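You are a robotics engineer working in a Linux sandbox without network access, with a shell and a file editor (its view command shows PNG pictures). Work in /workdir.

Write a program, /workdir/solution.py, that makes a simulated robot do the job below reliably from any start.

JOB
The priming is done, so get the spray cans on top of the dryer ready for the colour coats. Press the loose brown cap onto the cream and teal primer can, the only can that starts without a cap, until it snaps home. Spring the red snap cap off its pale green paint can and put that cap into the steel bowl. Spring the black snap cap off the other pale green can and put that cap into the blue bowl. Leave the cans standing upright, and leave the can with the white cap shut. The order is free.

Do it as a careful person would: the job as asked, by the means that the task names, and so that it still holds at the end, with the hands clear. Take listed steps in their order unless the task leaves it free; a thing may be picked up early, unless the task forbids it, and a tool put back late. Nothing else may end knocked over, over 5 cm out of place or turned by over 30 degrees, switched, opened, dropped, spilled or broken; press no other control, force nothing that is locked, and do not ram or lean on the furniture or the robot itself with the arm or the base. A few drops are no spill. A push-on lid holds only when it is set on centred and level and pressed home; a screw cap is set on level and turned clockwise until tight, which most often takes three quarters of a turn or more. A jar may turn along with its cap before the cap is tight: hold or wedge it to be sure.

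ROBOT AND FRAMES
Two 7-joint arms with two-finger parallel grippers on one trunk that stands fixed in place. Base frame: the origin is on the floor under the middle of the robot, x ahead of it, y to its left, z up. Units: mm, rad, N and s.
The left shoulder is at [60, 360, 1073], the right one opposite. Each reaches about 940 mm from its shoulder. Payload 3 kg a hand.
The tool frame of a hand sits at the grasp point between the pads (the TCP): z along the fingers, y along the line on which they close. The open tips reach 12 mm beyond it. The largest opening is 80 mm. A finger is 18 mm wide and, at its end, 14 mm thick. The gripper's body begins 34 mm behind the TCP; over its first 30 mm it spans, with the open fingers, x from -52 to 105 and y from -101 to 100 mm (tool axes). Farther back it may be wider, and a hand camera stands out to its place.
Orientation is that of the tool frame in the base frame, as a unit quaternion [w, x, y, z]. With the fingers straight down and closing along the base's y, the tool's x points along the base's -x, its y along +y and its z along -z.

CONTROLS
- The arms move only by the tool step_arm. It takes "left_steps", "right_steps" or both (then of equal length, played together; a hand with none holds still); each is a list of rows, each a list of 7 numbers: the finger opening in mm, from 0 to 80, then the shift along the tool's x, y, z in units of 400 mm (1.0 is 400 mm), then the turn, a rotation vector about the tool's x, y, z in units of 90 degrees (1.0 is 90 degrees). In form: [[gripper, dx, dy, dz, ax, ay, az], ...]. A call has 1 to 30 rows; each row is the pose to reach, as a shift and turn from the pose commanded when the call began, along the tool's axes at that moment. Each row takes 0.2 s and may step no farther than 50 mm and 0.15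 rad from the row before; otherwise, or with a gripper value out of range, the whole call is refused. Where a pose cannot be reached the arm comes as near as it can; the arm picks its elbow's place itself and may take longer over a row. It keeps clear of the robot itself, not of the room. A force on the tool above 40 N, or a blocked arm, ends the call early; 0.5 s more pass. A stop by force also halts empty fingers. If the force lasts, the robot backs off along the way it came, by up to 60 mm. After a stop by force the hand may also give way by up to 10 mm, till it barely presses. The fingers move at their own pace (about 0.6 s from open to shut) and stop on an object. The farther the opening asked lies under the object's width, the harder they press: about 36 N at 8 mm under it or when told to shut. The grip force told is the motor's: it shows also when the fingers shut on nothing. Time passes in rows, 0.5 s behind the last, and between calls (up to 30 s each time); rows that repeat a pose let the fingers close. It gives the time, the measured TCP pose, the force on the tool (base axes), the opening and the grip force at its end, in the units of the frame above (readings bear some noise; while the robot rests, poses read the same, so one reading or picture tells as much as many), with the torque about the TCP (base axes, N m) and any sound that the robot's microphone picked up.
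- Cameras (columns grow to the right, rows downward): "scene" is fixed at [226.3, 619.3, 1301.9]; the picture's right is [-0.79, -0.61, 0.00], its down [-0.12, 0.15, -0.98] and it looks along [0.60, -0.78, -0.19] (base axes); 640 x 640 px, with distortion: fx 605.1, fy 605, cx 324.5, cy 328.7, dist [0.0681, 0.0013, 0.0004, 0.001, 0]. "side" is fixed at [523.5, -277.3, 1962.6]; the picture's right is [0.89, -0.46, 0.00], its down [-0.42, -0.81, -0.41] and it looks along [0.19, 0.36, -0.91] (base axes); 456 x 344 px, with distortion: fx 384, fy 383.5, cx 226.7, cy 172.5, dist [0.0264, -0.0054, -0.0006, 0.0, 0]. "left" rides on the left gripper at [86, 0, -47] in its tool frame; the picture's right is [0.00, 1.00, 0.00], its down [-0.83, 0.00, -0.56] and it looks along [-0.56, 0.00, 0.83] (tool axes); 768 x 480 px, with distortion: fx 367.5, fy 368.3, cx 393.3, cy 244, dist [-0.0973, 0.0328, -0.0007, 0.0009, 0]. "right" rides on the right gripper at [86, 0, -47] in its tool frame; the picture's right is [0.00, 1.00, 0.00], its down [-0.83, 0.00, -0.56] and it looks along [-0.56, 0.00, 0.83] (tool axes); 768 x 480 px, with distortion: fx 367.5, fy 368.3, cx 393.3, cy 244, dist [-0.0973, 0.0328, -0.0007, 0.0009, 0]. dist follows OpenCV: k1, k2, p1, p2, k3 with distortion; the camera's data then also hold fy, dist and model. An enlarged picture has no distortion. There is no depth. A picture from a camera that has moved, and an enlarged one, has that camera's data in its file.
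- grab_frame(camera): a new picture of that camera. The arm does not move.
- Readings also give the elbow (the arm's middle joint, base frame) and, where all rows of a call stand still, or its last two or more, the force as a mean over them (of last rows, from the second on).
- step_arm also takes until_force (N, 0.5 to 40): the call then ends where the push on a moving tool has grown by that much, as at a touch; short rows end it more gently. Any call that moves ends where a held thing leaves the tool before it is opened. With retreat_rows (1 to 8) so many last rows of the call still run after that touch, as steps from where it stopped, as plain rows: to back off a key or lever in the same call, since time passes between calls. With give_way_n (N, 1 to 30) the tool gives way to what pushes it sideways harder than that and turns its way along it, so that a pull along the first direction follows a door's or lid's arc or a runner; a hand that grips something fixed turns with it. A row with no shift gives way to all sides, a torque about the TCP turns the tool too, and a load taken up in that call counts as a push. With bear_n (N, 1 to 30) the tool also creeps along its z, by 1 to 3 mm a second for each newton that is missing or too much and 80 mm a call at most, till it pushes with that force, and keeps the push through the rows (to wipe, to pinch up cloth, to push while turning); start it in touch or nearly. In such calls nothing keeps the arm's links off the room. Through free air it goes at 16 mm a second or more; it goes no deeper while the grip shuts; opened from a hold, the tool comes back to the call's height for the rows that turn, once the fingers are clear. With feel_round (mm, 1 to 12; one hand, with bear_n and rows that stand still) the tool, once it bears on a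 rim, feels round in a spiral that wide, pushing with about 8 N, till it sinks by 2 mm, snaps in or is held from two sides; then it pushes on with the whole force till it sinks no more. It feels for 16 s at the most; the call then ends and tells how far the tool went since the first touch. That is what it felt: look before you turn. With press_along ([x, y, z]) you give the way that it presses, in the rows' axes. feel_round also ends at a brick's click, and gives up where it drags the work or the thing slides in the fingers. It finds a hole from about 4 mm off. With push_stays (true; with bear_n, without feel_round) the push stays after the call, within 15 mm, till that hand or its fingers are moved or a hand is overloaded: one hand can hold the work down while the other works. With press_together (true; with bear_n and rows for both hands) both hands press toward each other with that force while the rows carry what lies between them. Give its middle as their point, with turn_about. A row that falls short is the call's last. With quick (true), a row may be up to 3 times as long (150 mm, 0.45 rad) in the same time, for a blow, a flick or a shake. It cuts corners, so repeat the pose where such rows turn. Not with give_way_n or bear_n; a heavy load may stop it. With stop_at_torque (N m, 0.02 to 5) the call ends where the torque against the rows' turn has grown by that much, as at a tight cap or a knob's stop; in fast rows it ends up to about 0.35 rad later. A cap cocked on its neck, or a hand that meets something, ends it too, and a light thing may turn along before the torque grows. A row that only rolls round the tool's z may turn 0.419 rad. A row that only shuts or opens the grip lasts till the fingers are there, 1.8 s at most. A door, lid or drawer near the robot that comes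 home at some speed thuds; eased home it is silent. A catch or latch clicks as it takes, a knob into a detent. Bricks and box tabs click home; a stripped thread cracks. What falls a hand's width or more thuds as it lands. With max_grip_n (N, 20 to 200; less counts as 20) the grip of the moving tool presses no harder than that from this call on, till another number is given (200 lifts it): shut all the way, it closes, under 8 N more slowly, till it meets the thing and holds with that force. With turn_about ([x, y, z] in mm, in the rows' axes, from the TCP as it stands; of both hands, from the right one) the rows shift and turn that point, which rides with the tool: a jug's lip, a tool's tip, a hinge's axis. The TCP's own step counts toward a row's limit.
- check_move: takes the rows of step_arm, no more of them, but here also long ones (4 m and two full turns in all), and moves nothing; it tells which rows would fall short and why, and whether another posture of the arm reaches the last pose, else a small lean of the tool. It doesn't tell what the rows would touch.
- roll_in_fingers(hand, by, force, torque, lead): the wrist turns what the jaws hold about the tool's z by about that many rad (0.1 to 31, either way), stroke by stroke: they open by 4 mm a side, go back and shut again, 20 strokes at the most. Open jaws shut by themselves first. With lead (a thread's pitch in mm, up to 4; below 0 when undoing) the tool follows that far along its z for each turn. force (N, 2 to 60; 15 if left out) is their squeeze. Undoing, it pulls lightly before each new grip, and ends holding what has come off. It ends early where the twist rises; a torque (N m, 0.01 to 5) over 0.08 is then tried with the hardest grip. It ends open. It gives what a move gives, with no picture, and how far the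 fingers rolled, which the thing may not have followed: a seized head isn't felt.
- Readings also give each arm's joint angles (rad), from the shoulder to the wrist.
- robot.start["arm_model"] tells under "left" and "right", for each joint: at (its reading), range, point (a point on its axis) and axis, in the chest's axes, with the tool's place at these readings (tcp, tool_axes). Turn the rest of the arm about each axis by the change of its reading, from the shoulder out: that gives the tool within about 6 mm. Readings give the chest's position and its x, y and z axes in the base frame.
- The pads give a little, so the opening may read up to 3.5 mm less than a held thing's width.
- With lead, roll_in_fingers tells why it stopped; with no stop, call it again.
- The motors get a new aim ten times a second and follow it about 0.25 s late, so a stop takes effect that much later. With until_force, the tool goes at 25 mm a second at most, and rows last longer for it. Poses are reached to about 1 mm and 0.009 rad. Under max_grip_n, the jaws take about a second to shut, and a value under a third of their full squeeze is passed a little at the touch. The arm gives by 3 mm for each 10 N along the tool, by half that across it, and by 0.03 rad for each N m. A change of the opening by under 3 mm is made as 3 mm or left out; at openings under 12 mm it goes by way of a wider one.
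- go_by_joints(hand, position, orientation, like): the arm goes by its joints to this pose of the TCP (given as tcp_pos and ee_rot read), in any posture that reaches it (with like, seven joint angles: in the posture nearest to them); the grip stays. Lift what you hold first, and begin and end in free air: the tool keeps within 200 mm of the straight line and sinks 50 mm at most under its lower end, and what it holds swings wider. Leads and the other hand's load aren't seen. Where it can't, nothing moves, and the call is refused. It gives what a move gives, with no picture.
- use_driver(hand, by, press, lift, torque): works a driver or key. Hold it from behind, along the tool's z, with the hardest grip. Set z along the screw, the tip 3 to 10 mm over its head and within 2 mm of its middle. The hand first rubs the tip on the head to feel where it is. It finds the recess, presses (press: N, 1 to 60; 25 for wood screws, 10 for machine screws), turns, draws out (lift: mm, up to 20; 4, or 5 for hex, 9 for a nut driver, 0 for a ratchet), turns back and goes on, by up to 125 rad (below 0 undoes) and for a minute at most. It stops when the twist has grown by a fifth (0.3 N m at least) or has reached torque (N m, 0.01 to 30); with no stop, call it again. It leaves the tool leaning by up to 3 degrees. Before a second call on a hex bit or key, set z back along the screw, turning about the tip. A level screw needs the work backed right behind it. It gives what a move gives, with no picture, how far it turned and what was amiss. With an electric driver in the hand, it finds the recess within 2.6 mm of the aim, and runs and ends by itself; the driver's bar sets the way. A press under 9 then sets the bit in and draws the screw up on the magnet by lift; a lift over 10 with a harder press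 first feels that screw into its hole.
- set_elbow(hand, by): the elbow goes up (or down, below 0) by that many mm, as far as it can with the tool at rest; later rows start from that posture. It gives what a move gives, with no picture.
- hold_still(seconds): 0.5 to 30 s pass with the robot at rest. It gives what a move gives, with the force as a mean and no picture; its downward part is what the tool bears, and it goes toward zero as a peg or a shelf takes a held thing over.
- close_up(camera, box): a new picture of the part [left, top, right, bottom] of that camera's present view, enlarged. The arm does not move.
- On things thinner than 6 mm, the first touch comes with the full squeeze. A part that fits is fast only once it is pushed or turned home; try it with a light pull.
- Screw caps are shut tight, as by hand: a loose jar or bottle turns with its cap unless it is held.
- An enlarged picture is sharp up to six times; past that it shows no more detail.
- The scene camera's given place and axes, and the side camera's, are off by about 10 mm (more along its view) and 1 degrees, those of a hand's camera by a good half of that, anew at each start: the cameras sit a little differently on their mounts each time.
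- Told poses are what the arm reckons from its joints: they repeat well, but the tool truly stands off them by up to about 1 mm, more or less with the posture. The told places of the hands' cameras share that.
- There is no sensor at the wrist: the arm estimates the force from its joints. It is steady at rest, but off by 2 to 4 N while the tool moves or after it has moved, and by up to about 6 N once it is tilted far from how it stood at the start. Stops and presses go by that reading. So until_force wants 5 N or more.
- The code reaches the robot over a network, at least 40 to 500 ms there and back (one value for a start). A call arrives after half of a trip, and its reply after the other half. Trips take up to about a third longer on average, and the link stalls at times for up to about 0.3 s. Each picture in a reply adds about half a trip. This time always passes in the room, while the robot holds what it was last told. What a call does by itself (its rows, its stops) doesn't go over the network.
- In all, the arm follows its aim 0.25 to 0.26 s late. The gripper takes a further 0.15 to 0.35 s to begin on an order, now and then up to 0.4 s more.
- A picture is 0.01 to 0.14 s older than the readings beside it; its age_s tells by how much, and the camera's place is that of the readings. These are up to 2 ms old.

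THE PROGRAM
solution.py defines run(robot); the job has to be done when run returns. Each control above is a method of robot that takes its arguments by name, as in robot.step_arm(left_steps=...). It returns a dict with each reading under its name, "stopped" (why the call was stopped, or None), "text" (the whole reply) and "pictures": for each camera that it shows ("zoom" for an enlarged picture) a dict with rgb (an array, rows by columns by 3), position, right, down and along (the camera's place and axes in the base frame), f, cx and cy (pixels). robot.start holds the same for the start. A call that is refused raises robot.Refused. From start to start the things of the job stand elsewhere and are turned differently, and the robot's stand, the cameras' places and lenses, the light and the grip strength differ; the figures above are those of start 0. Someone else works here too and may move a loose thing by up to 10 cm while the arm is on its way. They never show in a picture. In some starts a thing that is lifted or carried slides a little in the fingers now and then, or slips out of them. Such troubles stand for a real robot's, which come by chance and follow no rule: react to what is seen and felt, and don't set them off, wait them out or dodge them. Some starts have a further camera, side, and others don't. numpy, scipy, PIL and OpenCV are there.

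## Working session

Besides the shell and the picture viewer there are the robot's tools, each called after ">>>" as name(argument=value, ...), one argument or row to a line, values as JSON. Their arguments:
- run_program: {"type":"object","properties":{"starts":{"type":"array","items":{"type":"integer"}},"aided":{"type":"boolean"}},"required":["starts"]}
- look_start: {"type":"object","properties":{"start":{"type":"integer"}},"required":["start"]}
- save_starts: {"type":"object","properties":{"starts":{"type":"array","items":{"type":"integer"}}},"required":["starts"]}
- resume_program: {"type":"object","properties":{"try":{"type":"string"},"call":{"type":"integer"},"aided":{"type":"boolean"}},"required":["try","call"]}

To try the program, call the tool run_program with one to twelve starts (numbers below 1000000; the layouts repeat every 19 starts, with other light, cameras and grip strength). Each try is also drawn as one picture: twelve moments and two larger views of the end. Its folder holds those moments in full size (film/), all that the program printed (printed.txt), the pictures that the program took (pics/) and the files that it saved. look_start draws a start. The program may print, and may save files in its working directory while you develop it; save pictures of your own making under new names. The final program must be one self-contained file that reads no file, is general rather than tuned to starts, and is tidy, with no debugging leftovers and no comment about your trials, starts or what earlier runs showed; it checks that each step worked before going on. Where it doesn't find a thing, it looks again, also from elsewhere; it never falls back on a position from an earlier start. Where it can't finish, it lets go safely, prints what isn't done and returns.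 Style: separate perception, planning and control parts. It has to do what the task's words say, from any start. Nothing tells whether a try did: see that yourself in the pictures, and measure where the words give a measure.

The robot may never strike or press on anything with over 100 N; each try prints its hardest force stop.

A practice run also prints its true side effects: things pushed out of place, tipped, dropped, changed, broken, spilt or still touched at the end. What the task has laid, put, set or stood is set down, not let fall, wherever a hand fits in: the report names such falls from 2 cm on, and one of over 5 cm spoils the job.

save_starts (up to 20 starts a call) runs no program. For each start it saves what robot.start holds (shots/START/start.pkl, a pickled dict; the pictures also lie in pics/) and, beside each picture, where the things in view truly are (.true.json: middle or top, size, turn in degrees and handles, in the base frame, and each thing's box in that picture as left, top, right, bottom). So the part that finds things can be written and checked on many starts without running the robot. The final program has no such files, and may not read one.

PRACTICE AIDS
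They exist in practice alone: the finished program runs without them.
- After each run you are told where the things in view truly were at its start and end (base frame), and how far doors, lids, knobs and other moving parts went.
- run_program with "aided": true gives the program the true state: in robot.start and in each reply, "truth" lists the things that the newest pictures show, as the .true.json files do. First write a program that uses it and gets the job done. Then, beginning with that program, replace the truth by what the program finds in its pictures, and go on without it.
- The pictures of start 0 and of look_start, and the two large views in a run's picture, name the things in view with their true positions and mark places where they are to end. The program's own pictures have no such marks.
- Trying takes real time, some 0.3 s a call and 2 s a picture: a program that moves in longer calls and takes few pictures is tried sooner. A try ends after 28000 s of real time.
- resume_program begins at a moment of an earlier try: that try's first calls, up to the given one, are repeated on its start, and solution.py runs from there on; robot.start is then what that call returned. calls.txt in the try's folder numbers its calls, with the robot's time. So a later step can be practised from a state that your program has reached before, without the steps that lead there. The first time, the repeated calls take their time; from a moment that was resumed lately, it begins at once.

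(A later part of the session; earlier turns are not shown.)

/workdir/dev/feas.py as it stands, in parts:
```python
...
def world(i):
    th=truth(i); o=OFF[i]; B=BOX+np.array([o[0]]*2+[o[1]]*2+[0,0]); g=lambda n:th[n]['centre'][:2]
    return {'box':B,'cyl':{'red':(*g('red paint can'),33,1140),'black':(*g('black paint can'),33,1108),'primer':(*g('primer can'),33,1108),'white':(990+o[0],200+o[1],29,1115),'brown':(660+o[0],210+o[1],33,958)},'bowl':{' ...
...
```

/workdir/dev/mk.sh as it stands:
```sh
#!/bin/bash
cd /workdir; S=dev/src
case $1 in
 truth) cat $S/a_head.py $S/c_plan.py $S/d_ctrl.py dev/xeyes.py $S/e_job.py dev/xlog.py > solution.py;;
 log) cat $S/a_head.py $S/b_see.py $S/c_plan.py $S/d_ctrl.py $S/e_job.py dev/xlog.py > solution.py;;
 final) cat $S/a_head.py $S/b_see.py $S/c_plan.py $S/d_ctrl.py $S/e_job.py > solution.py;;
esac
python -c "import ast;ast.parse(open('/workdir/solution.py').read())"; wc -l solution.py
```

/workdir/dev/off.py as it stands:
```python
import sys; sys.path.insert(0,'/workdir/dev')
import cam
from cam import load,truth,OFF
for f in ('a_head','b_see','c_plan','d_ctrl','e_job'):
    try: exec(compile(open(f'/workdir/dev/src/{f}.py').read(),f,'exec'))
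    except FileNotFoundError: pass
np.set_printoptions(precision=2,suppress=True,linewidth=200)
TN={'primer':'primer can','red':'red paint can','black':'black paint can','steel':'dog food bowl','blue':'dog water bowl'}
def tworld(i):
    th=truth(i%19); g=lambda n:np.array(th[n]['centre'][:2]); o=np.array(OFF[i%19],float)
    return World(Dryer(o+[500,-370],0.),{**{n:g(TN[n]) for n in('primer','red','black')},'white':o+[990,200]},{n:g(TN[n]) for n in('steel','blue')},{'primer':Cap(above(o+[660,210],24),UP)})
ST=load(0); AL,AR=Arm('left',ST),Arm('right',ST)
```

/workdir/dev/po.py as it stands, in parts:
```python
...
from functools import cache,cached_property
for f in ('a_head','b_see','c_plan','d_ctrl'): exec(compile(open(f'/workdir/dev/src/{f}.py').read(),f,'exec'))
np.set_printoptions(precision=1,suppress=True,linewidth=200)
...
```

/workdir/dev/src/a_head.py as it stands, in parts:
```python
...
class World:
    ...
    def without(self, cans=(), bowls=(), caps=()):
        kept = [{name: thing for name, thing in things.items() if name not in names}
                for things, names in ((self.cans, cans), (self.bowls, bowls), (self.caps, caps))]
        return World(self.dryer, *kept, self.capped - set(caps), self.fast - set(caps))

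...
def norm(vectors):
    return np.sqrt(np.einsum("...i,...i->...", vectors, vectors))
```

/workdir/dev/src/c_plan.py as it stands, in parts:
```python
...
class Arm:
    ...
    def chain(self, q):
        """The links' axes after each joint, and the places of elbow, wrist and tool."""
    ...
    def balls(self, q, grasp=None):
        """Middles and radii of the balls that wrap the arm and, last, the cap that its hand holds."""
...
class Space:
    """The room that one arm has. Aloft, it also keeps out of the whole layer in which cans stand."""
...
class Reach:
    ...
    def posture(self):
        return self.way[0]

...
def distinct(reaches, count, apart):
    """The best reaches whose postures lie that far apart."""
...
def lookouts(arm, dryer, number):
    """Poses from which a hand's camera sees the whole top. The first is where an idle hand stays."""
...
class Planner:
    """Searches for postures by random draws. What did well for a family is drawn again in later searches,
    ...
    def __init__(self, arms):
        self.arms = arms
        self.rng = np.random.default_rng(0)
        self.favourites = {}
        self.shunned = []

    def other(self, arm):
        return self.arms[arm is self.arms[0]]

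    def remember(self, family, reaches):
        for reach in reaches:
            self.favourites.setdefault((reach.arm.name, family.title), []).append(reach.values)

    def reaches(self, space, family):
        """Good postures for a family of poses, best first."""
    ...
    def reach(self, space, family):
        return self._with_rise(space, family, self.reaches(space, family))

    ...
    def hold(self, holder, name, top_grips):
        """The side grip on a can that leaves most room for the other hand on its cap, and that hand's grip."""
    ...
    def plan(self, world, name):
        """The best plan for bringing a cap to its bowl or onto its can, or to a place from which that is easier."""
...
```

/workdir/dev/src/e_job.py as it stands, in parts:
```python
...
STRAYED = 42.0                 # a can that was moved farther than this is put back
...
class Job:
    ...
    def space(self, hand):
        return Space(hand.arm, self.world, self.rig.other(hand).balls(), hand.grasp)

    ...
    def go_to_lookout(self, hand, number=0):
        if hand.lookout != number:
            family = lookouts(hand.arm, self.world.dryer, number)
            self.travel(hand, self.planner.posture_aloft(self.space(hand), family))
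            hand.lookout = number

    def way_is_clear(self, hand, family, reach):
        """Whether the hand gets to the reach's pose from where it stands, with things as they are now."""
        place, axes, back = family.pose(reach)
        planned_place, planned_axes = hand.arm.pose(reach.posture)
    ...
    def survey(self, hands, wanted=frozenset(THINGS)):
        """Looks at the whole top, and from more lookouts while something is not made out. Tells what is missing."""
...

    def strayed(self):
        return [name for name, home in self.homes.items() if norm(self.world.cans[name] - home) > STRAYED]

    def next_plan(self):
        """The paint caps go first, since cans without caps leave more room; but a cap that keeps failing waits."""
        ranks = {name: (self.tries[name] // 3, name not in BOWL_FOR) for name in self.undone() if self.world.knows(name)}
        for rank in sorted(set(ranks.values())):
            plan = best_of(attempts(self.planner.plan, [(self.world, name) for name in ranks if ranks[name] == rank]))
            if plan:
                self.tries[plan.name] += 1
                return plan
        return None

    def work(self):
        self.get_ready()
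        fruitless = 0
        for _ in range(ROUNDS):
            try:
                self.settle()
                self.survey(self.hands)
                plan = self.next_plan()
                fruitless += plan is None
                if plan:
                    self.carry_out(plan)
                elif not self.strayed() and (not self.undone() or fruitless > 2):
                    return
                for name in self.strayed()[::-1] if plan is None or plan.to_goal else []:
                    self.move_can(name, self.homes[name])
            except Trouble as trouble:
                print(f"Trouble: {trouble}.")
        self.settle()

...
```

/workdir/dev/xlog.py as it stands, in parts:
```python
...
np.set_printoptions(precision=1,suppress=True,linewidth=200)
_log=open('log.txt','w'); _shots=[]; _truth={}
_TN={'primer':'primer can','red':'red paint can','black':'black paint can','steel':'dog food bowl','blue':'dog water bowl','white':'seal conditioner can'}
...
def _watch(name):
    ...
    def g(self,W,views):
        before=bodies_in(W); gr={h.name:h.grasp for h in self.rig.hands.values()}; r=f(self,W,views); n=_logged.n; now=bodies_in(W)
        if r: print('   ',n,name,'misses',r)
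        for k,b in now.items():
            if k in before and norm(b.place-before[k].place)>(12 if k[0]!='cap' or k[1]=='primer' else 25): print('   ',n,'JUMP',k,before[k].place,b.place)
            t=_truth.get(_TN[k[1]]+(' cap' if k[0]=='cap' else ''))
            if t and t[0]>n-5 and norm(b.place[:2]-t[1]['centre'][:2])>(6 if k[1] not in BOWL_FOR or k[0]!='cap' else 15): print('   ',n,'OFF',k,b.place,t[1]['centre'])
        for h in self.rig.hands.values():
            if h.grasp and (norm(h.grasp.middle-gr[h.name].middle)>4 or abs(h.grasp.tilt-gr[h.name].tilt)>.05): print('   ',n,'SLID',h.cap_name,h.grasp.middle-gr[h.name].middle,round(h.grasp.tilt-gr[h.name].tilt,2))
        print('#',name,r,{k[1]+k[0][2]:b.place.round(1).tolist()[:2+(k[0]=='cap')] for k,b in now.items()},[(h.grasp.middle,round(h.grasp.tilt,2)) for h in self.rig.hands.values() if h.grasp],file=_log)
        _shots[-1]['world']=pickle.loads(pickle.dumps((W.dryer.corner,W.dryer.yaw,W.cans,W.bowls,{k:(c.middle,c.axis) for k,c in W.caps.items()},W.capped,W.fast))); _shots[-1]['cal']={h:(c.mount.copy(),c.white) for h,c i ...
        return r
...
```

```bash
cd /workdir && cat > /tmp/t2.py <<'EOF'
exec(open('/workdir/dev/off.py').read())
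seen=set()
for i in range(19):
    W=tworld(i); key=tuple(W.dryer.corner)
    if key in seen or key[0]>420: continue
    seen.add(key); P=Planner([AL,AR]); print(i,W.dryer.corner)
    for a in (AL,AR):
        rs=P.reaches(Space(a,W,aloft=True),lookouts(a,W.dryer,0))
        for r in distinct(rs,2,1.0): print('  ',a.name,round(r.merit),round(r.gap),r.posture.round(1),'elbow',a.chain(r.posture)[1].round(),'wrist',a.chain(r.posture)[2].round(),r.values[:3].round())
EOF
OMP_NUM_THREADS=1 python /tmp/t2.py
```

```text
1 [ 350. -370.]
   left 38 47 [ 1.9 -1.1 -0.3  1.9 -0.6  2.1  0.7] elbow [ 158.  584. 1290.] wrist [ 200.  345. 1598.] [11. -2. 10.]
   left 35 46 [ 1.1 -0.9 -0.2  1.9 -0.3  1.8  0.2] elbow [ -11.  544. 1334.] wrist [ 200.  333. 1589.] [50. 11.  6.]
   right 37 45 [ 1.9 -1.3 -0.2  1.9 -0.7  2.2  0.7] elbow [ 156. -622. 1243.] wrist [ 198. -433. 1585.] [16. -3. -2.]
   right 34 49 [ 1.2 -1.  -0.3  1.9 -0.4  1.9  0.1] elbow [  -4. -568. 1317.] wrist [ 204. -399. 1604.] [54.  1. 21.]
2 [ 350. -470.]
   left 39 48 [ 1.7 -0.8 -0.3  1.9 -0.5  1.8  0.7] elbow [ 111.  534. 1345.] wrist [ 200.  244. 1594.] [18. -0.  7.]
   left 36 45 [ 0.7 -0.6  0.1  1.8 -0.   1.7  0.1] elbow [ -27.  430. 1380.] wrist [ 200.  204. 1609.] [ 49. -11.  25.]
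   right 34 45 [ 1.8 -1.3 -0.2  1.8 -0.7  2.4  0.6] elbow [ 152. -631. 1231.] wrist [ 198. -507. 1601.] [20. 18. 14.]
   right 32 46 [ 1.1 -1.1 -0.4  1.9 -0.4  1.9 -0. ] elbow [ -32. -589. 1287.] wrist [ 201. -468. 1579.] [60. 24. -4.]
6 [ 400. -370.]
   left 42 46 [ 1.2 -0.9 -0.3  2.  -0.3  1.7  0.3] elbow [   2.  555. 1328.] wrist [ 200.  330. 1582.] [-0.  1.  1.]
   left 40 47 [ 0.4 -0.8 -0.   1.9  0.1  1.7 -0.2] elbow [ -87.  429. 1357.] wrist [ 204.  296. 1585.] [24. -1.  4.]
   right 41 49 [ 1.3 -1.1 -0.3  1.9 -0.5  1.9  0.3] elbow [  26. -604. 1288.] wrist [ 202. -414. 1583.] [1. 0. 2.]
   right 40 45 [ 0.5 -0.8 -0.2  2.  -0.   1.7 -0.3] elbow [ -94. -459. 1343.] wrist [ 203. -369. 1584.] [26.  6.  2.]
14 [ 400. -320.]
   left 42 45 [ 1.3 -1.  -0.3  2.  -0.4  1.8  0.3] elbow [  15.  588. 1303.] wrist [ 199.  381. 1581.] [-2.  1. -0.]
   left 40 45 [ 0.5 -0.8 -0.1  2.   0.   1.7 -0.2] elbow [ -94.  445. 1348.] wrist [ 202.  338. 1584.] [24. -5.  2.]
   right 42 45 [ 1.  -0.9 -0.3  2.  -0.3  1.7  0.1] elbow [ -26. -552. 1323.] wrist [ 200. -359. 1580.] [ 7. -2. -1.]
   right 39 48 [ 0.2 -0.8  0.   1.9  0.1  1.7 -0.3] elbow [-100. -397. 1356.] wrist [ 205. -312. 1588.] [29.  7.  5.]
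17 [ 400. -420.]
   left 43 46 [ 1.1 -0.8 -0.2  2.  -0.2  1.7  0.3] elbow [  -8.  521. 1349.] wrist [ 200.  280. 1579.] [-0.  0. -2.]
   left 39 47 [-0.1 -0.8  0.3  1.9  0.3  1.7 -0.4] elbow [ -97.  322. 1357.] wrist [ 204.  232. 1592.] [29.  0.  9.]
   right 41 46 [ 1.4 -1.2 -0.3  1.9 -0.5  2.   0.2] elbow [  30. -622. 1266.] wrist [ 200. -463. 1582.] [ 2. -0.  1.]
   right 39 45 [ 0.4 -0.8 -0.2  1.9 -0.1  1.8 -0.4] elbow [ -98. -452. 1344.] wrist [ 204. -413. 1593.] [29.  0.  9.]
```

```bash
cd /workdir && grep -n "Space(" dev/src/c_plan.py dev/src/e_job.py
```

```text
dev/src/c_plan.py:582:        puller = Space(self.other(holder.arm), holder.world)
dev/src/c_plan.py:614:        best = best_of(attempts(self.can_move, [(Space(arm, world), name, goal) for arm in self.arms]))
dev/src/c_plan.py:626:            for reach in distinct(self.reaches(Space(arm, then.without(cans)), family), 8, 0.25):
dev/src/c_plan.py:643:            hold, grip = self.hold(Space(self.other(plan.arm), world), plan.name, grips)
dev/src/c_plan.py:646:            grip = self.reach(Space(plan.arm, world), grips)
dev/src/c_plan.py:650:            space = Space(plan.arm, world.without(caps=[plan.name]), grasp=grasp)
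dev/src/e_job.py:27:        return Space(hand.arm, self.world, self.rig.other(hand).balls(), hand.grasp)
dev/src/e_job.py:110:        way = self.planner.way_home(Space(other.arm, self.world), other.posture, bool(other.way_out))
```

```bash
cd /workdir && cat > dev/ed.py <<'EOF'
def sub(path, old, new):
    path='/workdir/dev/src/'+path+'.py'
    s=open(path).read(); assert s.count(old)==1,(path,old[:60],s.count(old)); open(path,'w').write(s.replace(old,new))
def between(path, first, last, new):
    path='/workdir/dev/src/'+path+'.py'
    s=open(path).read(); assert s.count(first)==1,(first,s.count(first)); a=s.index(first); b=s.index(last,a); open(path,'w').write(s[:a]+new+s[b:])
EOF
python - <<'EOF'
import sys; sys.path.insert(0,'/workdir/dev')
from ed import *
P='c_plan'
sub(P,'''        self.shunned = []

''','''        self.shunned = []
        self.idle = {}                         # arm -> its balls while it is idle

''')
sub(P,'''    def remember(self, family, reaches):''','''    def space(self, arm, world, grasp=None):
        return Space(arm, world, self.idle.get(self.other(arm)), grasp)

    def remember(self, family, reaches):''')
sub(P,'[(Space(arm, world), name, goal) for','[(self.space(arm, world), name, goal) for')
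sub(P,'self.reaches(Space(arm, then.without(cans)), family)','self.reaches(self.space(arm, then.without(cans)), family)')
sub(P,'self.hold(Space(self.other(plan.arm), world),','self.hold(self.space(self.other(plan.arm), world),')
sub(P,'self.reach(Space(plan.arm, world), grips)','self.reach(self.space(plan.arm, world), grips)')
sub(P,'space = Space(plan.arm, world.without(caps=[plan.name]), grasp=grasp)','space = self.space(plan.arm, world.without(caps=[plan.name]), grasp)')
sub('e_job','''            hand.lookout = number

''','''            hand.lookout = number
            if number == 0:
                self.planner.idle[hand.arm] = hand.balls()

''')
EOF
export OMP_NUM_THREADS=1; (timeout 570 python dev/sim.py "[1,3,9,10,11,12,5]" 1 > /tmp/s1.txt 2>&1 & timeout 570 python dev/sim.py "[18,13,14,15,16,17,6]" 1 > /tmp/s2.txt 2>&1; wait); cat /tmp/s1.txt /tmp/s2.txt
```

```text
1 ok 86s n145 bL10 rR0 pL26  
3 ok 32s n168 rR10+r bL7 pL29  
9 ok 24s n124 rR12 bL13 pL29  
10 ok 28s n146 rR25 bR6 pL28  
11 ok 37s n208 rR9+r bR3+b pL29  
12 ok 36s n157 rR12 bR14 pL19+b  
5 ok 117s n169 rR0 bR4+rA bL17 pL30  
18 ok 26s n140 bL5+p rR7 pL30  
13 ok 45s n191 rL23 bR-2+r pL29  
14 ok 23s n124 rR25 bL23 pL28  
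15 ok 20s n128 rR22 bR18 pL27  
16 ok 57s n214 rR17 bR-16+r+b pL19+b  
17 ok 23s n130 rR25 bR15 pL29  
6 ok 93s n194 rR19 bL-17+b+p pL27  
```

```bash
cd /workdir && export OMP_NUM_THREADS=1; (python dev/sim.py "range(19)" 2 move=.06 slip=.04 > /tmp/s1.txt 2>&1 & python dev/sim.py "range(19)" 3 stop=.025 > /tmp/s2.txt 2>&1; wait); cat /tmp/s1.txt /tmp/s2.txt | cut -c1-330
```

```text
Still running in the background as job /tmp/bash_jobs.1000/46b535370dee (pid 5840).
```

```bash
sleep 200; cat /tmp/s1.txt /tmp/s2.txt | cut -c1-330
```

```text
0 FAILED 42s n198 bL9 rR6+r moved red@67 rR6+r pL27  the right hand has no way to the steel bowl. | no hand can move the red can. | the right hand cannot move the red can.
1 ok 241s n233 bL11 slip black down@47 moved pcap@55 bL-6A bL-2 rR-3 rR-3 pR18+p {'can-room': (-3, 176)} the left hand has no way to the red can's side.
2 ok 96s n194 bR23 slip black down@52 moved red@67 rR23 bR8A bR18 pL30  
3 ok 32s n168 rR10+r moved blue@87 bL4 pL29  
4 ok 64s n148 rR25 slip red up@47 rR25 bL-18 moved black@76 pL29  
5 ok 83s n173 bR4+rA moved pcap@34 bL11+r rR12 pL30  
6 ok 137s n139 rR20 bL-23+r pL27 moved black@137  
7 ok 59s n203 rR14 slip red lying@39 moved red@48 bL9+b rR4+r pL25  
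8 ok 50s n189 rR22 slip red lying@40 moved pcap@50 rR14+r bR-11+b pL29  
9 ok 97s n191 rR14 slip red lying@45 bL13 rL6A moved primer@107 rL12A pL29 rR24  
10 ok 28s n144 rR25 bR7 pL27 moved primer@140  
11 ok 48s n203 rR8+r bR3+b moved red@157 pL29  no hand can move the red can. | Not done: the red can is out of place.
12 ok 61s n191 bR13 rR10 pL19+b moved pcap@101 pL-2 slip primer lying@129 pL-3+b  the left hand has no way to the primer can's cap.
13 ok 80s n270 rL22 moved black@31 bR-2+r pL28 slip primer down@189 pL6A pR18A pL29  
14 ok 71s n166 rR24 slip red down@49 bL23 rR7A moved black@94 rR19 pL28  
15 ok 21s n123 rR22 bR18 moved black@98 pL20  
16 ok 52s n204 rR17 slip red lying@31 moved black@39 rR3+r bR-7+r pL15  
17 ok 57s n178 rR24 slip red down@46 bR15 rR9A moved pcap@106 rR14 pL29  
18 ok 27s n151 bL3+p rR8 slip red up@103 rR24 moved black@126 pL30  
0 ok 42s n204 bL12 stop@43 bL12 rR6+r stop@157 pL27  the right hand met something on its way in.
1 ok 74s n176 bL9 stop@55 stop@57 rR11 bL10 pL25  
2 ok 40s n210 bR23 stop@56 bR23 rR17+r stop@118 rR23 pL30  
3 ok 31s n169 rR10+r bL7 pL29  
4 ok 42s n200 rR24 bL6+b stop@78 bL16 stop@95 bL16 pL29  the left hand met something on its way in.
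5 ok 89s n186 bR4+rA stop@57 bL12+r stop@78 bL12+r rR12 pL30  
6 ok 77s n197 rR19 bR-22+r stop@89 stop@102 bL-16+b pL24  
7 ok 59s n223 rR14 stop@48 rR15 bL0+r stop@109 bL11 pL14A pL28  the right hand met something on its way in.
8 ok 63s n213 rR22 bR-9+b stop@92 bR-1 stop@139 bR-1 pL29  
9 ok 34s n156 rR15 stop@53 stop@67 rR24 bL13 pL30  
10 ok 29s n148 rR25 bR7 pL28  
11 ok 47s n235 rR9+r stop@58 stop@68 rR18 bR3+b pL29  
12 ok 47s n159 rR11 bR14 pL18+b  
13 ok 53s n211 rL23 bR-5+r pL29 stop@176 pL29 stop@209  
14 ok 23s n127 rR24 bL23 pL27  
15 ok 21s n132 rR22 bR17 stop@107 pL26  
16 ok 50s n185 rR17 bR-13+r stop@102 bR-7 stop@144 pL28  
17 ok 33s n160 rR24 stop@51 rR24 bR15 stop@131 pL29  
18 ok 27s n134 rR8 bL4+p pL30  
```

```bash
cd /workdir && python - <<'EOF'
import sys; sys.path.insert(0,'/workdir/dev')
from ed import *
J='e_job'
between(J,'    def strayed(self):','    def next_plan','''    def strayed(self, by=STRAYED):
        return [name for name, home in self.homes.items() if norm(self.world.cans[name] - home) > by]

''')
sub(J,'''                self.survey(self.hands)
                plan =''','''                self.survey(self.hands)
                self.homes = {name: self.homes[name] for name in self.strayed(by=8.0)}
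                plan =''')
s=open('dev/xlog.py').read()
s=s.replace("""        if r: print('   ',n,name,'misses',r)
""","""        if r and r!=_said.get(name): print('   ',n,name,'misses',r)
        _said[name]=r
""").replace("_shots=[]; _truth={}","_shots=[]; _truth={}; _said={}")
s=s.replace("else 15): print('   ',n,'OFF',k,b.place,t[1]['centre'])","else 28) and _said.get(k)!=t[1]['centre']: _said[k]=t[1]['centre']; print('   ',n,'OFF',k,b.place,t[1]['centre'])")
s=s.replace("grasp.middle-gr[h.name].middle)>4 or","grasp.middle-gr[h.name].middle)>11 or").replace(".tilt)>.05)",".tilt)>.1)")
open('dev/xlog.py','w').write(s)
EOF
dev/mk.sh log
```

```text
2001 solution.py
```

>>> run_program(
  starts=[43,44,51,52,53,54,55,56,58],
  aided=true,
)

```text
start 43: the program ran to its end; ended at 610 s after 297 calls; force stops 0; side effects: none; picture: runs/017_start43/film.png
truly, at the start (base frame, mm): primer can middle [712.0, 182.0, 1007.0], turned -84.0 degrees; red paint can middle [599.0, -89.0, 1023.0], turned 112.0 degrees; red paint can cap middle [599.0, -89.0, 1116.0], turned 112.0 degrees; dog food bowl middle [925.0, -227.0, 935.0], turned 50.0 degrees; black paint can middle [753.0, -139.0, 1007.0], turned 92.0 degrees; black paint can cap middle [753.0, -139.0, 1084.0], turned 92.0 degrees; dog water bowl middle [836.0, 9.0, 938.0], turned -81.0 degrees; fabric rinse bottle cap middle [585.0, 520.0, 1146.0], turned -48.0 degrees; stain spray trigger middle [701.0, 550.0, 1150.0], turned to -0.0 degrees (shut 0.0, open 20.0); fabric rinse bottle middle [585.0, 520.0, 1069.0], turned -48.0 degrees; primer can cap middle [610.0, 210.0, 934.0], turned 0.0 degrees; stain spray middle [690.0, 520.0, 1083.0], turned -110.0 degrees; white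 pressing cloth middle [736.0, 398.0, 995.0], its own corners [[705.0, 239.0, 937.0], [802.0, 389.0, 970.0], [815.0, 544.0, 971.0], [594.0, 466.0, 971.0]], 51% lying open; bleach jug middle [859.0, 379.0, 1090.0], turned -55.0 degrees; laundry detergent jug middle [655.0, 644.0, 1114.0], turned -48.0 degrees; seal conditioner can cap middle [940.0, 200.0, 1091.0], turned 0.0 degrees
truly, at the end (base frame, mm): primer can middle [712.0, 182.0, 1007.0], turned -84.0 degrees; red paint can middle [587.0, -76.0, 1023.0], turned 112.0 degrees; red paint can cap middle [913.0, -232.0, 938.0], turned 48.0 degrees; dog food bowl middle [925.0, -227.0, 935.0], turned 50.0 degrees; black paint can middle [754.0, -140.0, 1007.0], turned 92.0 degrees; black paint can cap middle [837.0, 6.0, 938.0], turned 98.0 degrees; dog water bowl middle [836.0, 9.0, 938.0], turned -81.0 degrees
truly, parts that move: stain spray trigger turns from 0 (shut) to 20 (open) degrees: -0 at the start, -0 to -0 on the way, -0 at the end; dryer heat dial turns from 0 (shut) to 100 (open) degrees: 50 at the start, 50 to 50 on the way, 50 at the end; dryer timer turns from 0 (shut) to 150 (open) degrees: 0 at the start, 0 to 0 on the way, 0 at the end; dryer start button slides from 0 (shut) to 4 (open) mm: -0 at the start, -0 to -0 on the way, -0 at the end; dryer door turns from 0 (shut) to 130 (open) degrees: 0 at the start, 0 to 0 on the way, 0 at the end; washer start button slides from 0 (shut) to 4 (open) mm: -0 at the start, -0 to -0 on the way, -0 at the end; washer power button slides from 0 (shut) to 4 (open) mm: -0 at the start, -0 to -0 on the way, -0 at the end
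  carry_out 72 black right 0.02 m4 ASIDE
  move_can 72 red [-12.  48.]
  carry_out 273 black left 0.33 m12
  move_can 273 red [  0. -36.]
  carry_out 412 red right -0.54 m11
  carry_out 534 primer left 0.25 m30
The job is done.
cpu 132

start 44: the program ran to its end; ended at 521 s after 243 calls; force stops 0; side effects: none; picture: runs/017_start44/film.png
truly, at the start (base frame, mm): primer can middle [679.0, 146.0, 1007.0], turned -73.0 degrees; red paint can middle [648.0, -109.0, 1023.0], turned -162.0 degrees; red paint can cap middle [648.0, -109.0, 1116.0], turned -162.0 degrees; dog food bowl middle [862.0, -200.0, 935.0], turned -88.0 degrees; black paint can middle [577.0, 72.0, 1007.0], turned 133.0 degrees; black paint can cap middle [577.0, 72.0, 1084.0], turned 133.0 degrees; dog water bowl middle [923.0, 35.0, 938.0], turned 83.0 degrees; fabric rinse bottle cap middle [535.0, 520.0, 1146.0], turned -48.0 degrees; seal conditioner can cap middle [890.0, 200.0, 1091.0], turned 0.0 degrees; bleach jug middle [809.0, 379.0, 1090.0], turned -55.0 degrees; white pressing cloth middle [686.0, 398.0, 995.0], its own corners [[655.0, 239.0, 937.0], [752.0, 389.0, 970.0], [765.0, 544.0, 971.0], [544.0, 466.0, 971.0]], 51% lying open; primer can cap middle [560.0, 210.0, 934.0], turned 0.0 degrees; stain spray middle [640.0, 520.0, 1083.0], turned -110.0 degrees; fabric rinse bottle middle [535.0, 520.0, 1069.0], turned -48.0 degrees; seal conditioner can middle [890.0, 200.0, 1010.0], turned 0.0 degrees; softener bottle middle [935.0, 385.0, 1105.0], turned -60.0 degrees
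truly, at the end (base frame, mm): primer can middle [679.0, 146.0, 1007.0], turned -72.0 degrees; red paint can middle [648.0, -111.0, 1023.0], turned -162.0 degrees; red paint can cap middle [859.0, -205.0, 938.0], turned -141.0 degrees; dog food bowl middle [862.0, -200.0, 935.0], turned -88.0 degrees; black paint can middle [591.0, 85.0, 1007.0], turned 133.0 degrees; black paint can cap middle [898.0, 36.0, 938.0], turned -43.0 degrees; dog water bowl middle [918.0, 36.0, 938.0], turned 83.0 degrees
truly, parts that move: dryer door turns from 0 (shut) to 130 (open) degrees: 0 at the start, 0 to 0 on the way, 0 at the end; dryer timer turns from 0 (shut) to 150 (open) degrees: 0 at the start, 0 to 0 on the way, 0 at the end; dryer heat dial turns from 0 (shut) to 100 (open) degrees: 50 at the start, 50 to 50 on the way, 50 at the end; dryer start button slides from 0 (shut) to 4 (open) mm: -0 at the start, -0 to -0 on the way, -0 at the end; washer start button slides from 0 (shut) to 4 (open) mm: -0 at the start, -0 to -0 on the way, -0 at the end; washer power button slides from 0 (shut) to 4 (open) mm: -0 at the start, -0 to -0 on the way, -0 at the end
  carry_out 77 red right -0.21 m20
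  carry_out 230 black left -0.65 m-24
  move_can 230 black [12. 12.]
  carry_out 435 primer left 0.25 m24
The job is done.
cpu 201

start 51: the program ran to its end; ended at 594 s after 339 calls; force stops 0; side effects: none; picture: runs/017_start51/film.png
truly, at the start (base frame, mm): primer can middle [752.0, 187.0, 1007.0], turned -28.0 degrees; red paint can middle [661.0, 5.0, 1023.0], turned 160.0 degrees; red paint can cap middle [661.0, 5.0, 1116.0], turned 160.0 degrees; dog food bowl middle [606.0, -275.0, 935.0], turned -67.0 degrees; black paint can middle [524.0, 11.0, 1007.0], turned 64.0 degrees; black paint can cap middle [524.0, 11.0, 1084.0], turned 64.0 degrees; dog water bowl middle [891.0, 23.0, 938.0], turned 8.0 degrees; fabric rinse bottle cap middle [485.0, 520.0, 1146.0], turned -48.0 degrees; stain spray trigger middle [601.0, 550.0, 1150.0], turned to -0.0 degrees (shut 0.0, open 20.0); stain spray middle [590.0, 520.0, 1083.0], turned -110.0 degrees; bleach jug middle [759.0, 379.0, 1090.0], turned -55.0 degrees; white pressing cloth middle [636.0, 398.0, 995.0], its own corners [[605.0, 239.0, 937.0], [702.0, 389.0, 970.0], [715.0, 544.0, 971.0], [494.0, 466.0, 971.0]], 51% lying open; fabric rinse bottle middle [485.0, 520.0, 1069.0], turned -48.0 degrees; seal conditioner can cap middle [840.0, 200.0, 1091.0], turned 0.0 degrees; laundry detergent jug middle [555.0, 644.0, 1114.0], turned -48.0 degrees; softener bottle middle [885.0, 385.0, 1105.0], turned -60.0 degrees
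truly, at the end (base frame, mm): primer can middle [753.0, 187.0, 1007.0], turned -28.0 degrees; red paint can middle [662.0, 4.0, 1023.0], turned 160.0 degrees; red paint can cap middle [606.0, -275.0, 938.0], turned 176.0 degrees; dog food bowl middle [606.0, -275.0, 935.0], turned -67.0 degrees; black paint can middle [523.0, 10.0, 1007.0], turned 64.0 degrees; black paint can cap middle [879.0, 16.0, 938.0], turned 9.0 degrees; dog water bowl middle [891.0, 23.0, 938.0], turned 8.0 degrees; fabric rinse bottle cap middle [485.0, 520.0, 1146.0], turned -48.0 degrees
truly, parts that move: stain spray trigger turns from 0 (shut) to 20 (open) degrees: -0 at the start, -0 to -0 on the way, -0 at the end; dryer timer turns from 0 (shut) to 150 (open) degrees: 0 at the start, 0 to 0 on the way, 0 at the end; dryer heat dial turns from 0 (shut) to 100 (open) degrees: 50 at the start, 50 to 50 on the way, 50 at the end; dryer start button slides from 0 (shut) to 4 (open) mm: -0 at the start, -0 to -0 on the way, -0 at the end; dryer door turns from 0 (shut) to 130 (open) degrees: 0 at the start, 0 to 0 on the way, 0 at the end; washer start button slides from 0 (shut) to 4 (open) mm: -0 at the start, -0 to -0 on the way, -0 at the end; washer power button slides from 0 (shut) to 4 (open) mm: -0 at the start, -0 to -0 on the way, -0 at the end
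  carry_out 82 red left 0.37 m22
  carry_out 232 black left 0.20 m-10 ASIDE
  carry_out 365 black right -0.49 m-2
  move_can 365 red [-24.  84.]
  move_can 478 red [ 24. -83.]
  carry_out 529 primer left 0.25 m29
The job is done.
cpu 108

start 52: the program ran to its end; ended at 344 s after 205 calls; force stops 0; side effects: none; picture: runs/017_start52/film.png
truly, at the start (base frame, mm): primer can middle [776.0, 234.0, 1007.0], turned -72.0 degrees; red paint can middle [579.0, -10.0, 1023.0], turned -37.0 degrees; red paint can cap middle [579.0, -10.0, 1116.0], turned -37.0 degrees; dog food bowl middle [761.0, -156.0, 935.0], turned -57.0 degrees; black paint can middle [587.0, 135.0, 1007.0], turned 136.0 degrees; black paint can cap middle [587.0, 135.0, 1084.0], turned 136.0 degrees; dog water bowl middle [743.0, 76.0, 938.0], turned -3.0 degrees; fabric rinse bottle cap middle [535.0, 570.0, 1146.0], turned -48.0 degrees; stain spray trigger middle [651.0, 600.0, 1150.0], turned to -0.0 degrees (shut 0.0, open 20.0); fabric rinse bottle middle [535.0, 570.0, 1069.0], turned -48.0 degrees; stain spray middle [640.0, 570.0, 1083.0], turned -110.0 degrees; primer can cap middle [560.0, 260.0, 934.0], turned 0.0 degrees; white pressing cloth middle [686.0, 448.0, 995.0], its own corners [[655.0, 289.0, 937.0], [752.0, 439.0, 970.0], [765.0, 594.0, 971.0], [544.0, 516.0, 971.0]], 51% lying open; bleach jug middle [809.0, 429.0, 1090.0], turned -55.0 degrees
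truly, at the end (base frame, mm): primer can middle [776.0, 234.0, 1007.0], turned -72.0 degrees; red paint can middle [578.0, -10.0, 1023.0], turned -37.0 degrees; red paint can cap middle [761.0, -156.0, 938.0], turned -36.0 degrees; dog food bowl middle [761.0, -156.0, 935.0], turned -57.0 degrees; black paint can middle [587.0, 136.0, 1007.0], turned 136.0 degrees; black paint can cap middle [744.0, 74.0, 938.0], turned 180.0 degrees; dog water bowl middle [743.0, 76.0, 938.0], turned -3.0 degrees
truly, parts that move: stain spray trigger turns from 0 (shut) to 20 (open) degrees: -0 at the start, -0 to -0 on the way, -0 at the end; dryer door turns from 0 (shut) to 130 (open) degrees: 0 at the start, 0 to 0 on the way, 0 at the end; washer start button slides from 0 (shut) to 4 (open) mm: -0 at the start, -0 to -0 on the way, -0 at the end; dryer heat dial turns from 0 (shut) to 100 (open) degrees: 50 at the start, 50 to 50 on the way, 50 at the end; dryer start button slides from 0 (shut) to 4 (open) mm: -0 at the start, -0 to -0 on the way, -0 at the end; dryer timer turns from 0 (shut) to 150 (open) degrees: 0 at the start, 0 to 0 on the way, 0 at the end; washer power button slides from 0 (shut) to 4 (open) mm: -0 at the start, -0 to -0 on the way, -0 at the end
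  carry_out 69 red right 0.01 m24
  carry_out 174 black left 0.12 m23
  carry_out 280 primer left 0.26 m27
The job is done.
cpu 49

start 53: the program ran to its end; ended at 381 s after 211 calls; force stops 0; side effects: none; picture: runs/017_start53/film.png
truly, at the start (base frame, mm): primer can middle [897.0, 192.0, 1007.0], turned -28.0 degrees; red paint can middle [669.0, -262.0, 1023.0], turned -97.0 degrees; red paint can cap middle [669.0, -262.0, 1116.0], turned -97.0 degrees; dog food bowl middle [853.0, -220.0, 935.0], turned 175.0 degrees; black paint can middle [636.0, 34.0, 1007.0], turned -12.0 degrees; black paint can cap middle [636.0, 34.0, 1084.0], turned -12.0 degrees; dog water bowl middle [814.0, -6.0, 938.0], turned -93.0 degrees; primer can cap middle [660.0, 210.0, 934.0], turned 0.0 degrees; fabric rinse bottle cap middle [635.0, 520.0, 1146.0], turned -48.0 degrees
truly, at the end (base frame, mm): primer can middle [898.0, 192.0, 1007.0], turned -28.0 degrees; red paint can middle [669.0, -265.0, 1023.0], turned -97.0 degrees; red paint can cap middle [854.0, -221.0, 938.0], turned -117.0 degrees; dog food bowl middle [853.0, -220.0, 935.0], turned 175.0 degrees; black paint can middle [637.0, 33.0, 1007.0], turned -12.0 degrees; black paint can cap middle [810.0, -16.0, 938.0], turned -28.0 degrees; dog water bowl middle [814.0, -6.0, 938.0], turned -93.0 degrees
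truly, parts that move: dryer door turns from 0 (shut) to 130 (open) degrees: 0 at the start, 0 to 0 on the way, 0 at the end; dryer heat dial turns from 0 (shut) to 100 (open) degrees: 50 at the start, 50 to 50 on the way, 50 at the end; dryer start button slides from 0 (shut) to 4 (open) mm: -0 at the start, -0 to -0 on the way, -0 at the end; dryer timer turns from 0 (shut) to 150 (open) degrees: 0 at the start, 0 to 0 on the way, 0 at the end; washer start button slides from 0 (shut) to 4 (open) mm: -0 at the start, -0 to -0 on the way, -0 at the end; washer power button slides from 0 (shut) to 4 (open) mm: -0 at the start, -0 to -0 on the way, -0 at the end
  carry_out 71 red right 0.34 m23
  carry_out 194 black right -0.31 m17
  carry_out 310 primer left 0.75 m27
The job is done.
cpu 48

start 54: the program ran to its end; ended at 455 s after 225 calls; force stops 0; side effects: none; picture: runs/017_start54/film.png
truly, at the start (base frame, mm): primer can middle [760.0, 145.0, 1007.0], turned -2.0 degrees; red paint can middle [636.0, -105.0, 1023.0], turned -92.0 degrees; red paint can cap middle [636.0, -105.0, 1116.0], turned -92.0 degrees; dog food bowl middle [943.0, -249.0, 935.0], turned 11.0 degrees; black paint can middle [654.0, 26.0, 1007.0], turned -44.0 degrees; black paint can cap middle [654.0, 26.0, 1084.0], turned -44.0 degrees; dog water bowl middle [914.0, 0.0, 938.0], turned -80.0 degrees; fabric rinse bottle cap middle [635.0, 470.0, 1146.0], turned -48.0 degrees; stain spray trigger middle [751.0, 500.0, 1150.0], turned to -0.0 degrees (shut 0.0, open 20.0); fabric rinse bottle middle [635.0, 470.0, 1069.0], turned -48.0 degrees; stain spray middle [740.0, 470.0, 1083.0], turned -110.0 degrees; primer can cap middle [660.0, 160.0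, 934.0], turned 0.0 degrees; white pressing cloth middle [786.0, 348.0, 995.0], its own corners [[755.0, 189.0, 937.0], [852.0, 339.0, 970.0], [865.0, 494.0, 971.0], [644.0, 416.0, 971.0]], 51% lying open; bleach jug middle [909.0, 329.0, 1090.0], turned -55.0 degrees; laundry detergent jug middle [705.0, 594.0, 1114.0], turned -48.0 degrees
truly, at the end (base frame, mm): primer can middle [760.0, 145.0, 1007.0], turned -2.0 degrees; red paint can middle [637.0, -106.0, 1023.0], turned -92.0 degrees; red paint can cap middle [933.0, -252.0, 938.0], turned -145.0 degrees; dog food bowl middle [943.0, -249.0, 935.0], turned 11.0 degrees; black paint can middle [653.0, 26.0, 1007.0], turned -45.0 degrees; black paint can cap middle [901.0, -14.0, 938.0], turned -136.0 degrees; dog water bowl middle [913.0, 0.0, 938.0], turned -80.0 degrees
truly, parts that move: stain spray trigger turns from 0 (shut) to 20 (open) degrees: -0 at the start, -0 to -0 on the way, -0 at the end; washer start button slides from 0 (shut) to 4 (open) mm: -0 at the start, -0 to -0 on the way, -0 at the end; dryer door turns from 0 (shut) to 130 (open) degrees: 0 at the start, 0 to 0 on the way, 0 at the end; dryer heat dial turns from 0 (shut) to 100 (open) degrees: 50 at the start, 50 to 50 on the way, 50 at the end; dryer timer turns from 0 (shut) to 150 (open) degrees: 0 at the start, 0 to 0 on the way, 0 at the end; dryer start button slides from 0 (shut) to 4 (open) mm: -0 at the start, -0 to -0 on the way, -0 at the end; washer power button slides from 0 (shut) to 4 (open) mm: -0 at the start, -0 to -0 on the way, -0 at the end
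  carry_out 71 red right -0.53 m17
  carry_out 212 black right -0.48 m-20
  carry_out 384 primer left -0.15 m28
The job is done.
cpu 110

start 55: the program ran to its end; ended at 407 s after 221 calls; force stops 0; side effects: none; picture: runs/017_start55/film.png
truly, at the start (base frame, mm): primer can middle [772.0, 131.0, 1007.0], turned 14.0 degrees; red paint can middle [624.0, -316.0, 1023.0], turned 104.0 degrees; red paint can cap middle [624.0, -316.0, 1116.0], turned 104.0 degrees; dog food bowl middle [816.0, -289.0, 935.0], turned -59.0 degrees; black paint can middle [561.0, 11.0, 1007.0], turned -127.0 degrees; black paint can cap middle [561.0, 11.0, 1084.0], turned -127.0 degrees; dog water bowl middle [862.0, -17.0, 938.0], turned -174.0 degrees; primer can cap middle [560.0, 160.0, 934.0], turned 0.0 degrees; fabric rinse bottle cap middle [535.0, 470.0, 1146.0], turned -48.0 degrees; white pressing cloth middle [686.0, 348.0, 995.0], its own corners [[655.0, 189.0, 937.0], [752.0, 339.0, 970.0], [765.0, 494.0, 971.0], [544.0, 416.0, 971.0]], 51% lying open; fabric rinse bottle middle [535.0, 470.0, 1069.0], turned -48.0 degrees
truly, at the end (base frame, mm): primer can middle [772.0, 131.0, 1007.0], turned 14.0 degrees; red paint can middle [624.0, -316.0, 1023.0], turned 104.0 degrees; red paint can cap middle [815.0, -287.0, 938.0], turned 76.0 degrees; dog food bowl middle [816.0, -289.0, 935.0], turned -58.0 degrees; black paint can middle [560.0, 12.0, 1007.0], turned -128.0 degrees; black paint can cap middle [850.0, -23.0, 938.0], turned 71.0 degrees; dog water bowl middle [862.0, -17.0, 938.0], turned -174.0 degrees
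truly, parts that move: dryer door turns from 0 (shut) to 130 (open) degrees: 0 at the start, 0 to 0 on the way, 0 at the end; dryer start button slides from 0 (shut) to 4 (open) mm: -0 at the start, -0 to -0 on the way, -0 at the end; dryer heat dial turns from 0 (shut) to 100 (open) degrees: 50 at the start, 50 to 50 on the way, 50 at the end; dryer timer turns from 0 (shut) to 150 (open) degrees: 0 at the start, 0 to 0 on the way, 0 at the end; washer start button slides from 0 (shut) to 4 (open) mm: -0 at the start, -0 to -0 on the way, -0 at the end; washer power button slides from 0 (shut) to 4 (open) mm: -0 at the start, -0 to -0 on the way, -0 at the end
  carry_out 73 red right 0.21 m24
  carry_out 201 black right -0.41 m15
  carry_out 329 primer left 0.26 m29
The job is done.
cpu 51

start 56: the program ran to its end; ended at 493 s after 231 calls; force stops 0; side effects: none; picture: runs/017_start56/film.png
truly, at the start (base frame, mm): primer can middle [693.0, 132.0, 1007.0], turned -7.0 degrees; red paint can middle [664.0, -287.0, 1023.0], turned 108.0 degrees; red paint can cap middle [664.0, -287.0, 1116.0], turned 108.0 degrees; dog food bowl middle [846.0, -223.0, 935.0], turned -112.0 degrees; black paint can middle [738.0, 28.0, 1007.0], turned 178.0 degrees; black paint can cap middle [738.0, 28.0, 1084.0], turned 178.0 degrees; dog water bowl middle [880.0, 80.0, 938.0], turned 0.0 degrees
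truly, at the end (base frame, mm): primer can middle [656.0, 132.0, 1007.0], turned -7.0 degrees; red paint can middle [663.0, -288.0, 1023.0], turned 107.0 degrees; red paint can cap middle [839.0, -212.0, 938.0], turned 159.0 degrees; dog food bowl middle [846.0, -223.0, 935.0], turned -112.0 degrees; black paint can middle [737.0, 29.0, 1007.0], turned 178.0 degrees; black paint can cap middle [873.0, 94.0, 938.0], turned -135.0 degrees; dog water bowl middle [880.0, 80.0, 938.0], turned 0.0 degrees; primer can cap middle [656.0, 132.0, 1084.0], turned 4.0 degrees
truly, parts that move: dryer door turns from 0 (shut) to 130 (open) degrees: 0 at the start, 0 to 0 on the way, 0 at the end; dryer start button slides from 0 (shut) to 4 (open) mm: -0 at the start, -0 to -0 on the way, -0 at the end; dryer heat dial turns from 0 (shut) to 100 (open) degrees: 50 at the start, 50 to 50 on the way, 50 at the end; dryer timer turns from 0 (shut) to 150 (open) degrees: 0 at the start, 0 to 0 on the way, 0 at the end; washer start button slides from 0 (shut) to 4 (open) mm: -0 at the start, -0 to -0 on the way, -0 at the end; washer power button slides from 0 (shut) to 4 (open) mm: -0 at the start, -0 to -0 on the way, -0 at the end
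  carry_out 81 red right -0.62 m13
  carry_out 228 black left -0.52 m5
  move_can 228 primer [-36.   0.]
  carry_out 417 primer left 0.25 m30
The job is done.
cpu 54

start 58: the program ran to its end; ended at 761 s after 339 calls; force stops 0; side effects: none; picture: runs/017_start58/film.png
truly, at the start (base frame, mm): primer can middle [492.0, 110.0, 1007.0], turned 159.0 degrees; red paint can middle [496.0, -186.0, 1023.0], turned 120.0 degrees; red paint can cap middle [496.0, -186.0, 1116.0], turned 120.0 degrees; dog food bowl middle [708.0, -238.0, 935.0], turned 62.0 degrees; black paint can middle [531.0, -73.0, 1007.0], turned 24.0 degrees; black paint can cap middle [531.0, -73.0, 1084.0], turned 24.0 degrees; dog water bowl middle [892.0, 49.0, 938.0], turned -75.0 degrees; fabric rinse bottle cap middle [485.0, 520.0, 1146.0], turned -48.0 degrees; primer can cap middle [510.0, 210.0, 934.0], turned 0.0 degrees; stain spray trigger middle [601.0, 550.0, 1150.0], turned to -0.0 degrees (shut 0.0, open 20.0); white pressing cloth middle [636.0, 398.0, 995.0], its own corners [[605.0, 239.0, 937.0], [702.0, 389.0, 970.0], [715.0, 544.0, 971.0], [494.0, 466.0, 971.0]], 51% lying open; fabric rinse bottle middle [485.0, 520.0, 1069.0], turned -48.0 degrees; stain spray middle [590.0, 520.0, 1083.0], turned -110.0 degrees
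truly, at the end (base frame, mm): primer can middle [493.0, 111.0, 1007.0], turned 159.0 degrees; red paint can middle [495.0, -187.0, 1023.0], turned 119.0 degrees; red paint can cap middle [708.0, -239.0, 938.0], turned -153.0 degrees; dog food bowl middle [708.0, -238.0, 935.0], turned 61.0 degrees; black paint can middle [530.0, -73.0, 1007.0], turned 25.0 degrees; black paint can cap middle [896.0, 44.0, 938.0], turned 178.0 degrees; dog water bowl middle [892.0, 49.0, 938.0], turned -75.0 degrees; primer can cap middle [493.0, 111.0, 1084.0], turned -109.0 degrees
truly, parts that move: stain spray trigger turns from 0 (shut) to 20 (open) degrees: -0 at the start, -0 to -0 on the way, -0 at the end; dryer door turns from 0 (shut) to 130 (open) degrees: 0 at the start, 0 to 0 on the way, 0 at the end; dryer timer turns from 0 (shut) to 150 (open) degrees: 0 at the start, 0 to 0 on the way, 0 at the end; dryer heat dial turns from 0 (shut) to 100 (open) degrees: 50 at the start, 50 to 50 on the way, 50 at the end; dryer start button slides from 0 (shut) to 4 (open) mm: -0 at the start, -0 to -0 on the way, -0 at the end; washer start button slides from 0 (shut) to 4 (open) mm: -0 at the start, -0 to -0 on the way, -0 at the end; washer power button slides from 0 (shut) to 4 (open) mm: -0 at the start, -0 to -0 on the way, -0 at the end
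  carry_out 78 black left 0.56 m10
  carry_out 221 red right 0.21 m-2
    127 left ['left hand out of reach, approached as far as the arm can: row 20 (row 20: the arm would me']
    128 left ['left hand out of reach, approached as far as the arm can: row 1 (row 1: the arm would meet']
Trouble: the left hand fell short.
  carry_out 277 red right 0.19 m-1
    145 left ['left hand out of reach, approached as far as the arm can: row 22 (row 22: the arm would me']
    146 left ['left hand out of reach, approached as far as the arm can: row 1 (row 1: the arm would meet']
Trouble: the left hand fell short.
  carry_out 333 red right 0.21 m-3
    165 left ['left hand out of reach, approached as far as the arm can: row 19 (row 19: the arm would me']
    166 left ['left hand out of reach, approached as far as the arm can: row 1 (row 1: the arm would meet']
Trouble: the left hand fell short.
  carry_out 397 primer left -0.02 m22
  carry_out 467 red right 0.20 m-3
Trouble: the left hand has no way to the red can's side.
  carry_out 518 red right 0.20 m-3
Trouble: the left hand has no way to the red can's side.
  carry_out 550 red right 0.20 m-2
    256 left ['left hand out of reach, approached as far as the arm can: row 23 (row 23: the arm would me']
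    257 left ['left hand out of reach, approached as far as the arm can: row 1 (row 1: the arm would meet']
Trouble: the left hand fell short.
  carry_out 616 red right 0.20 m2
The job is done.
cpu 332
```

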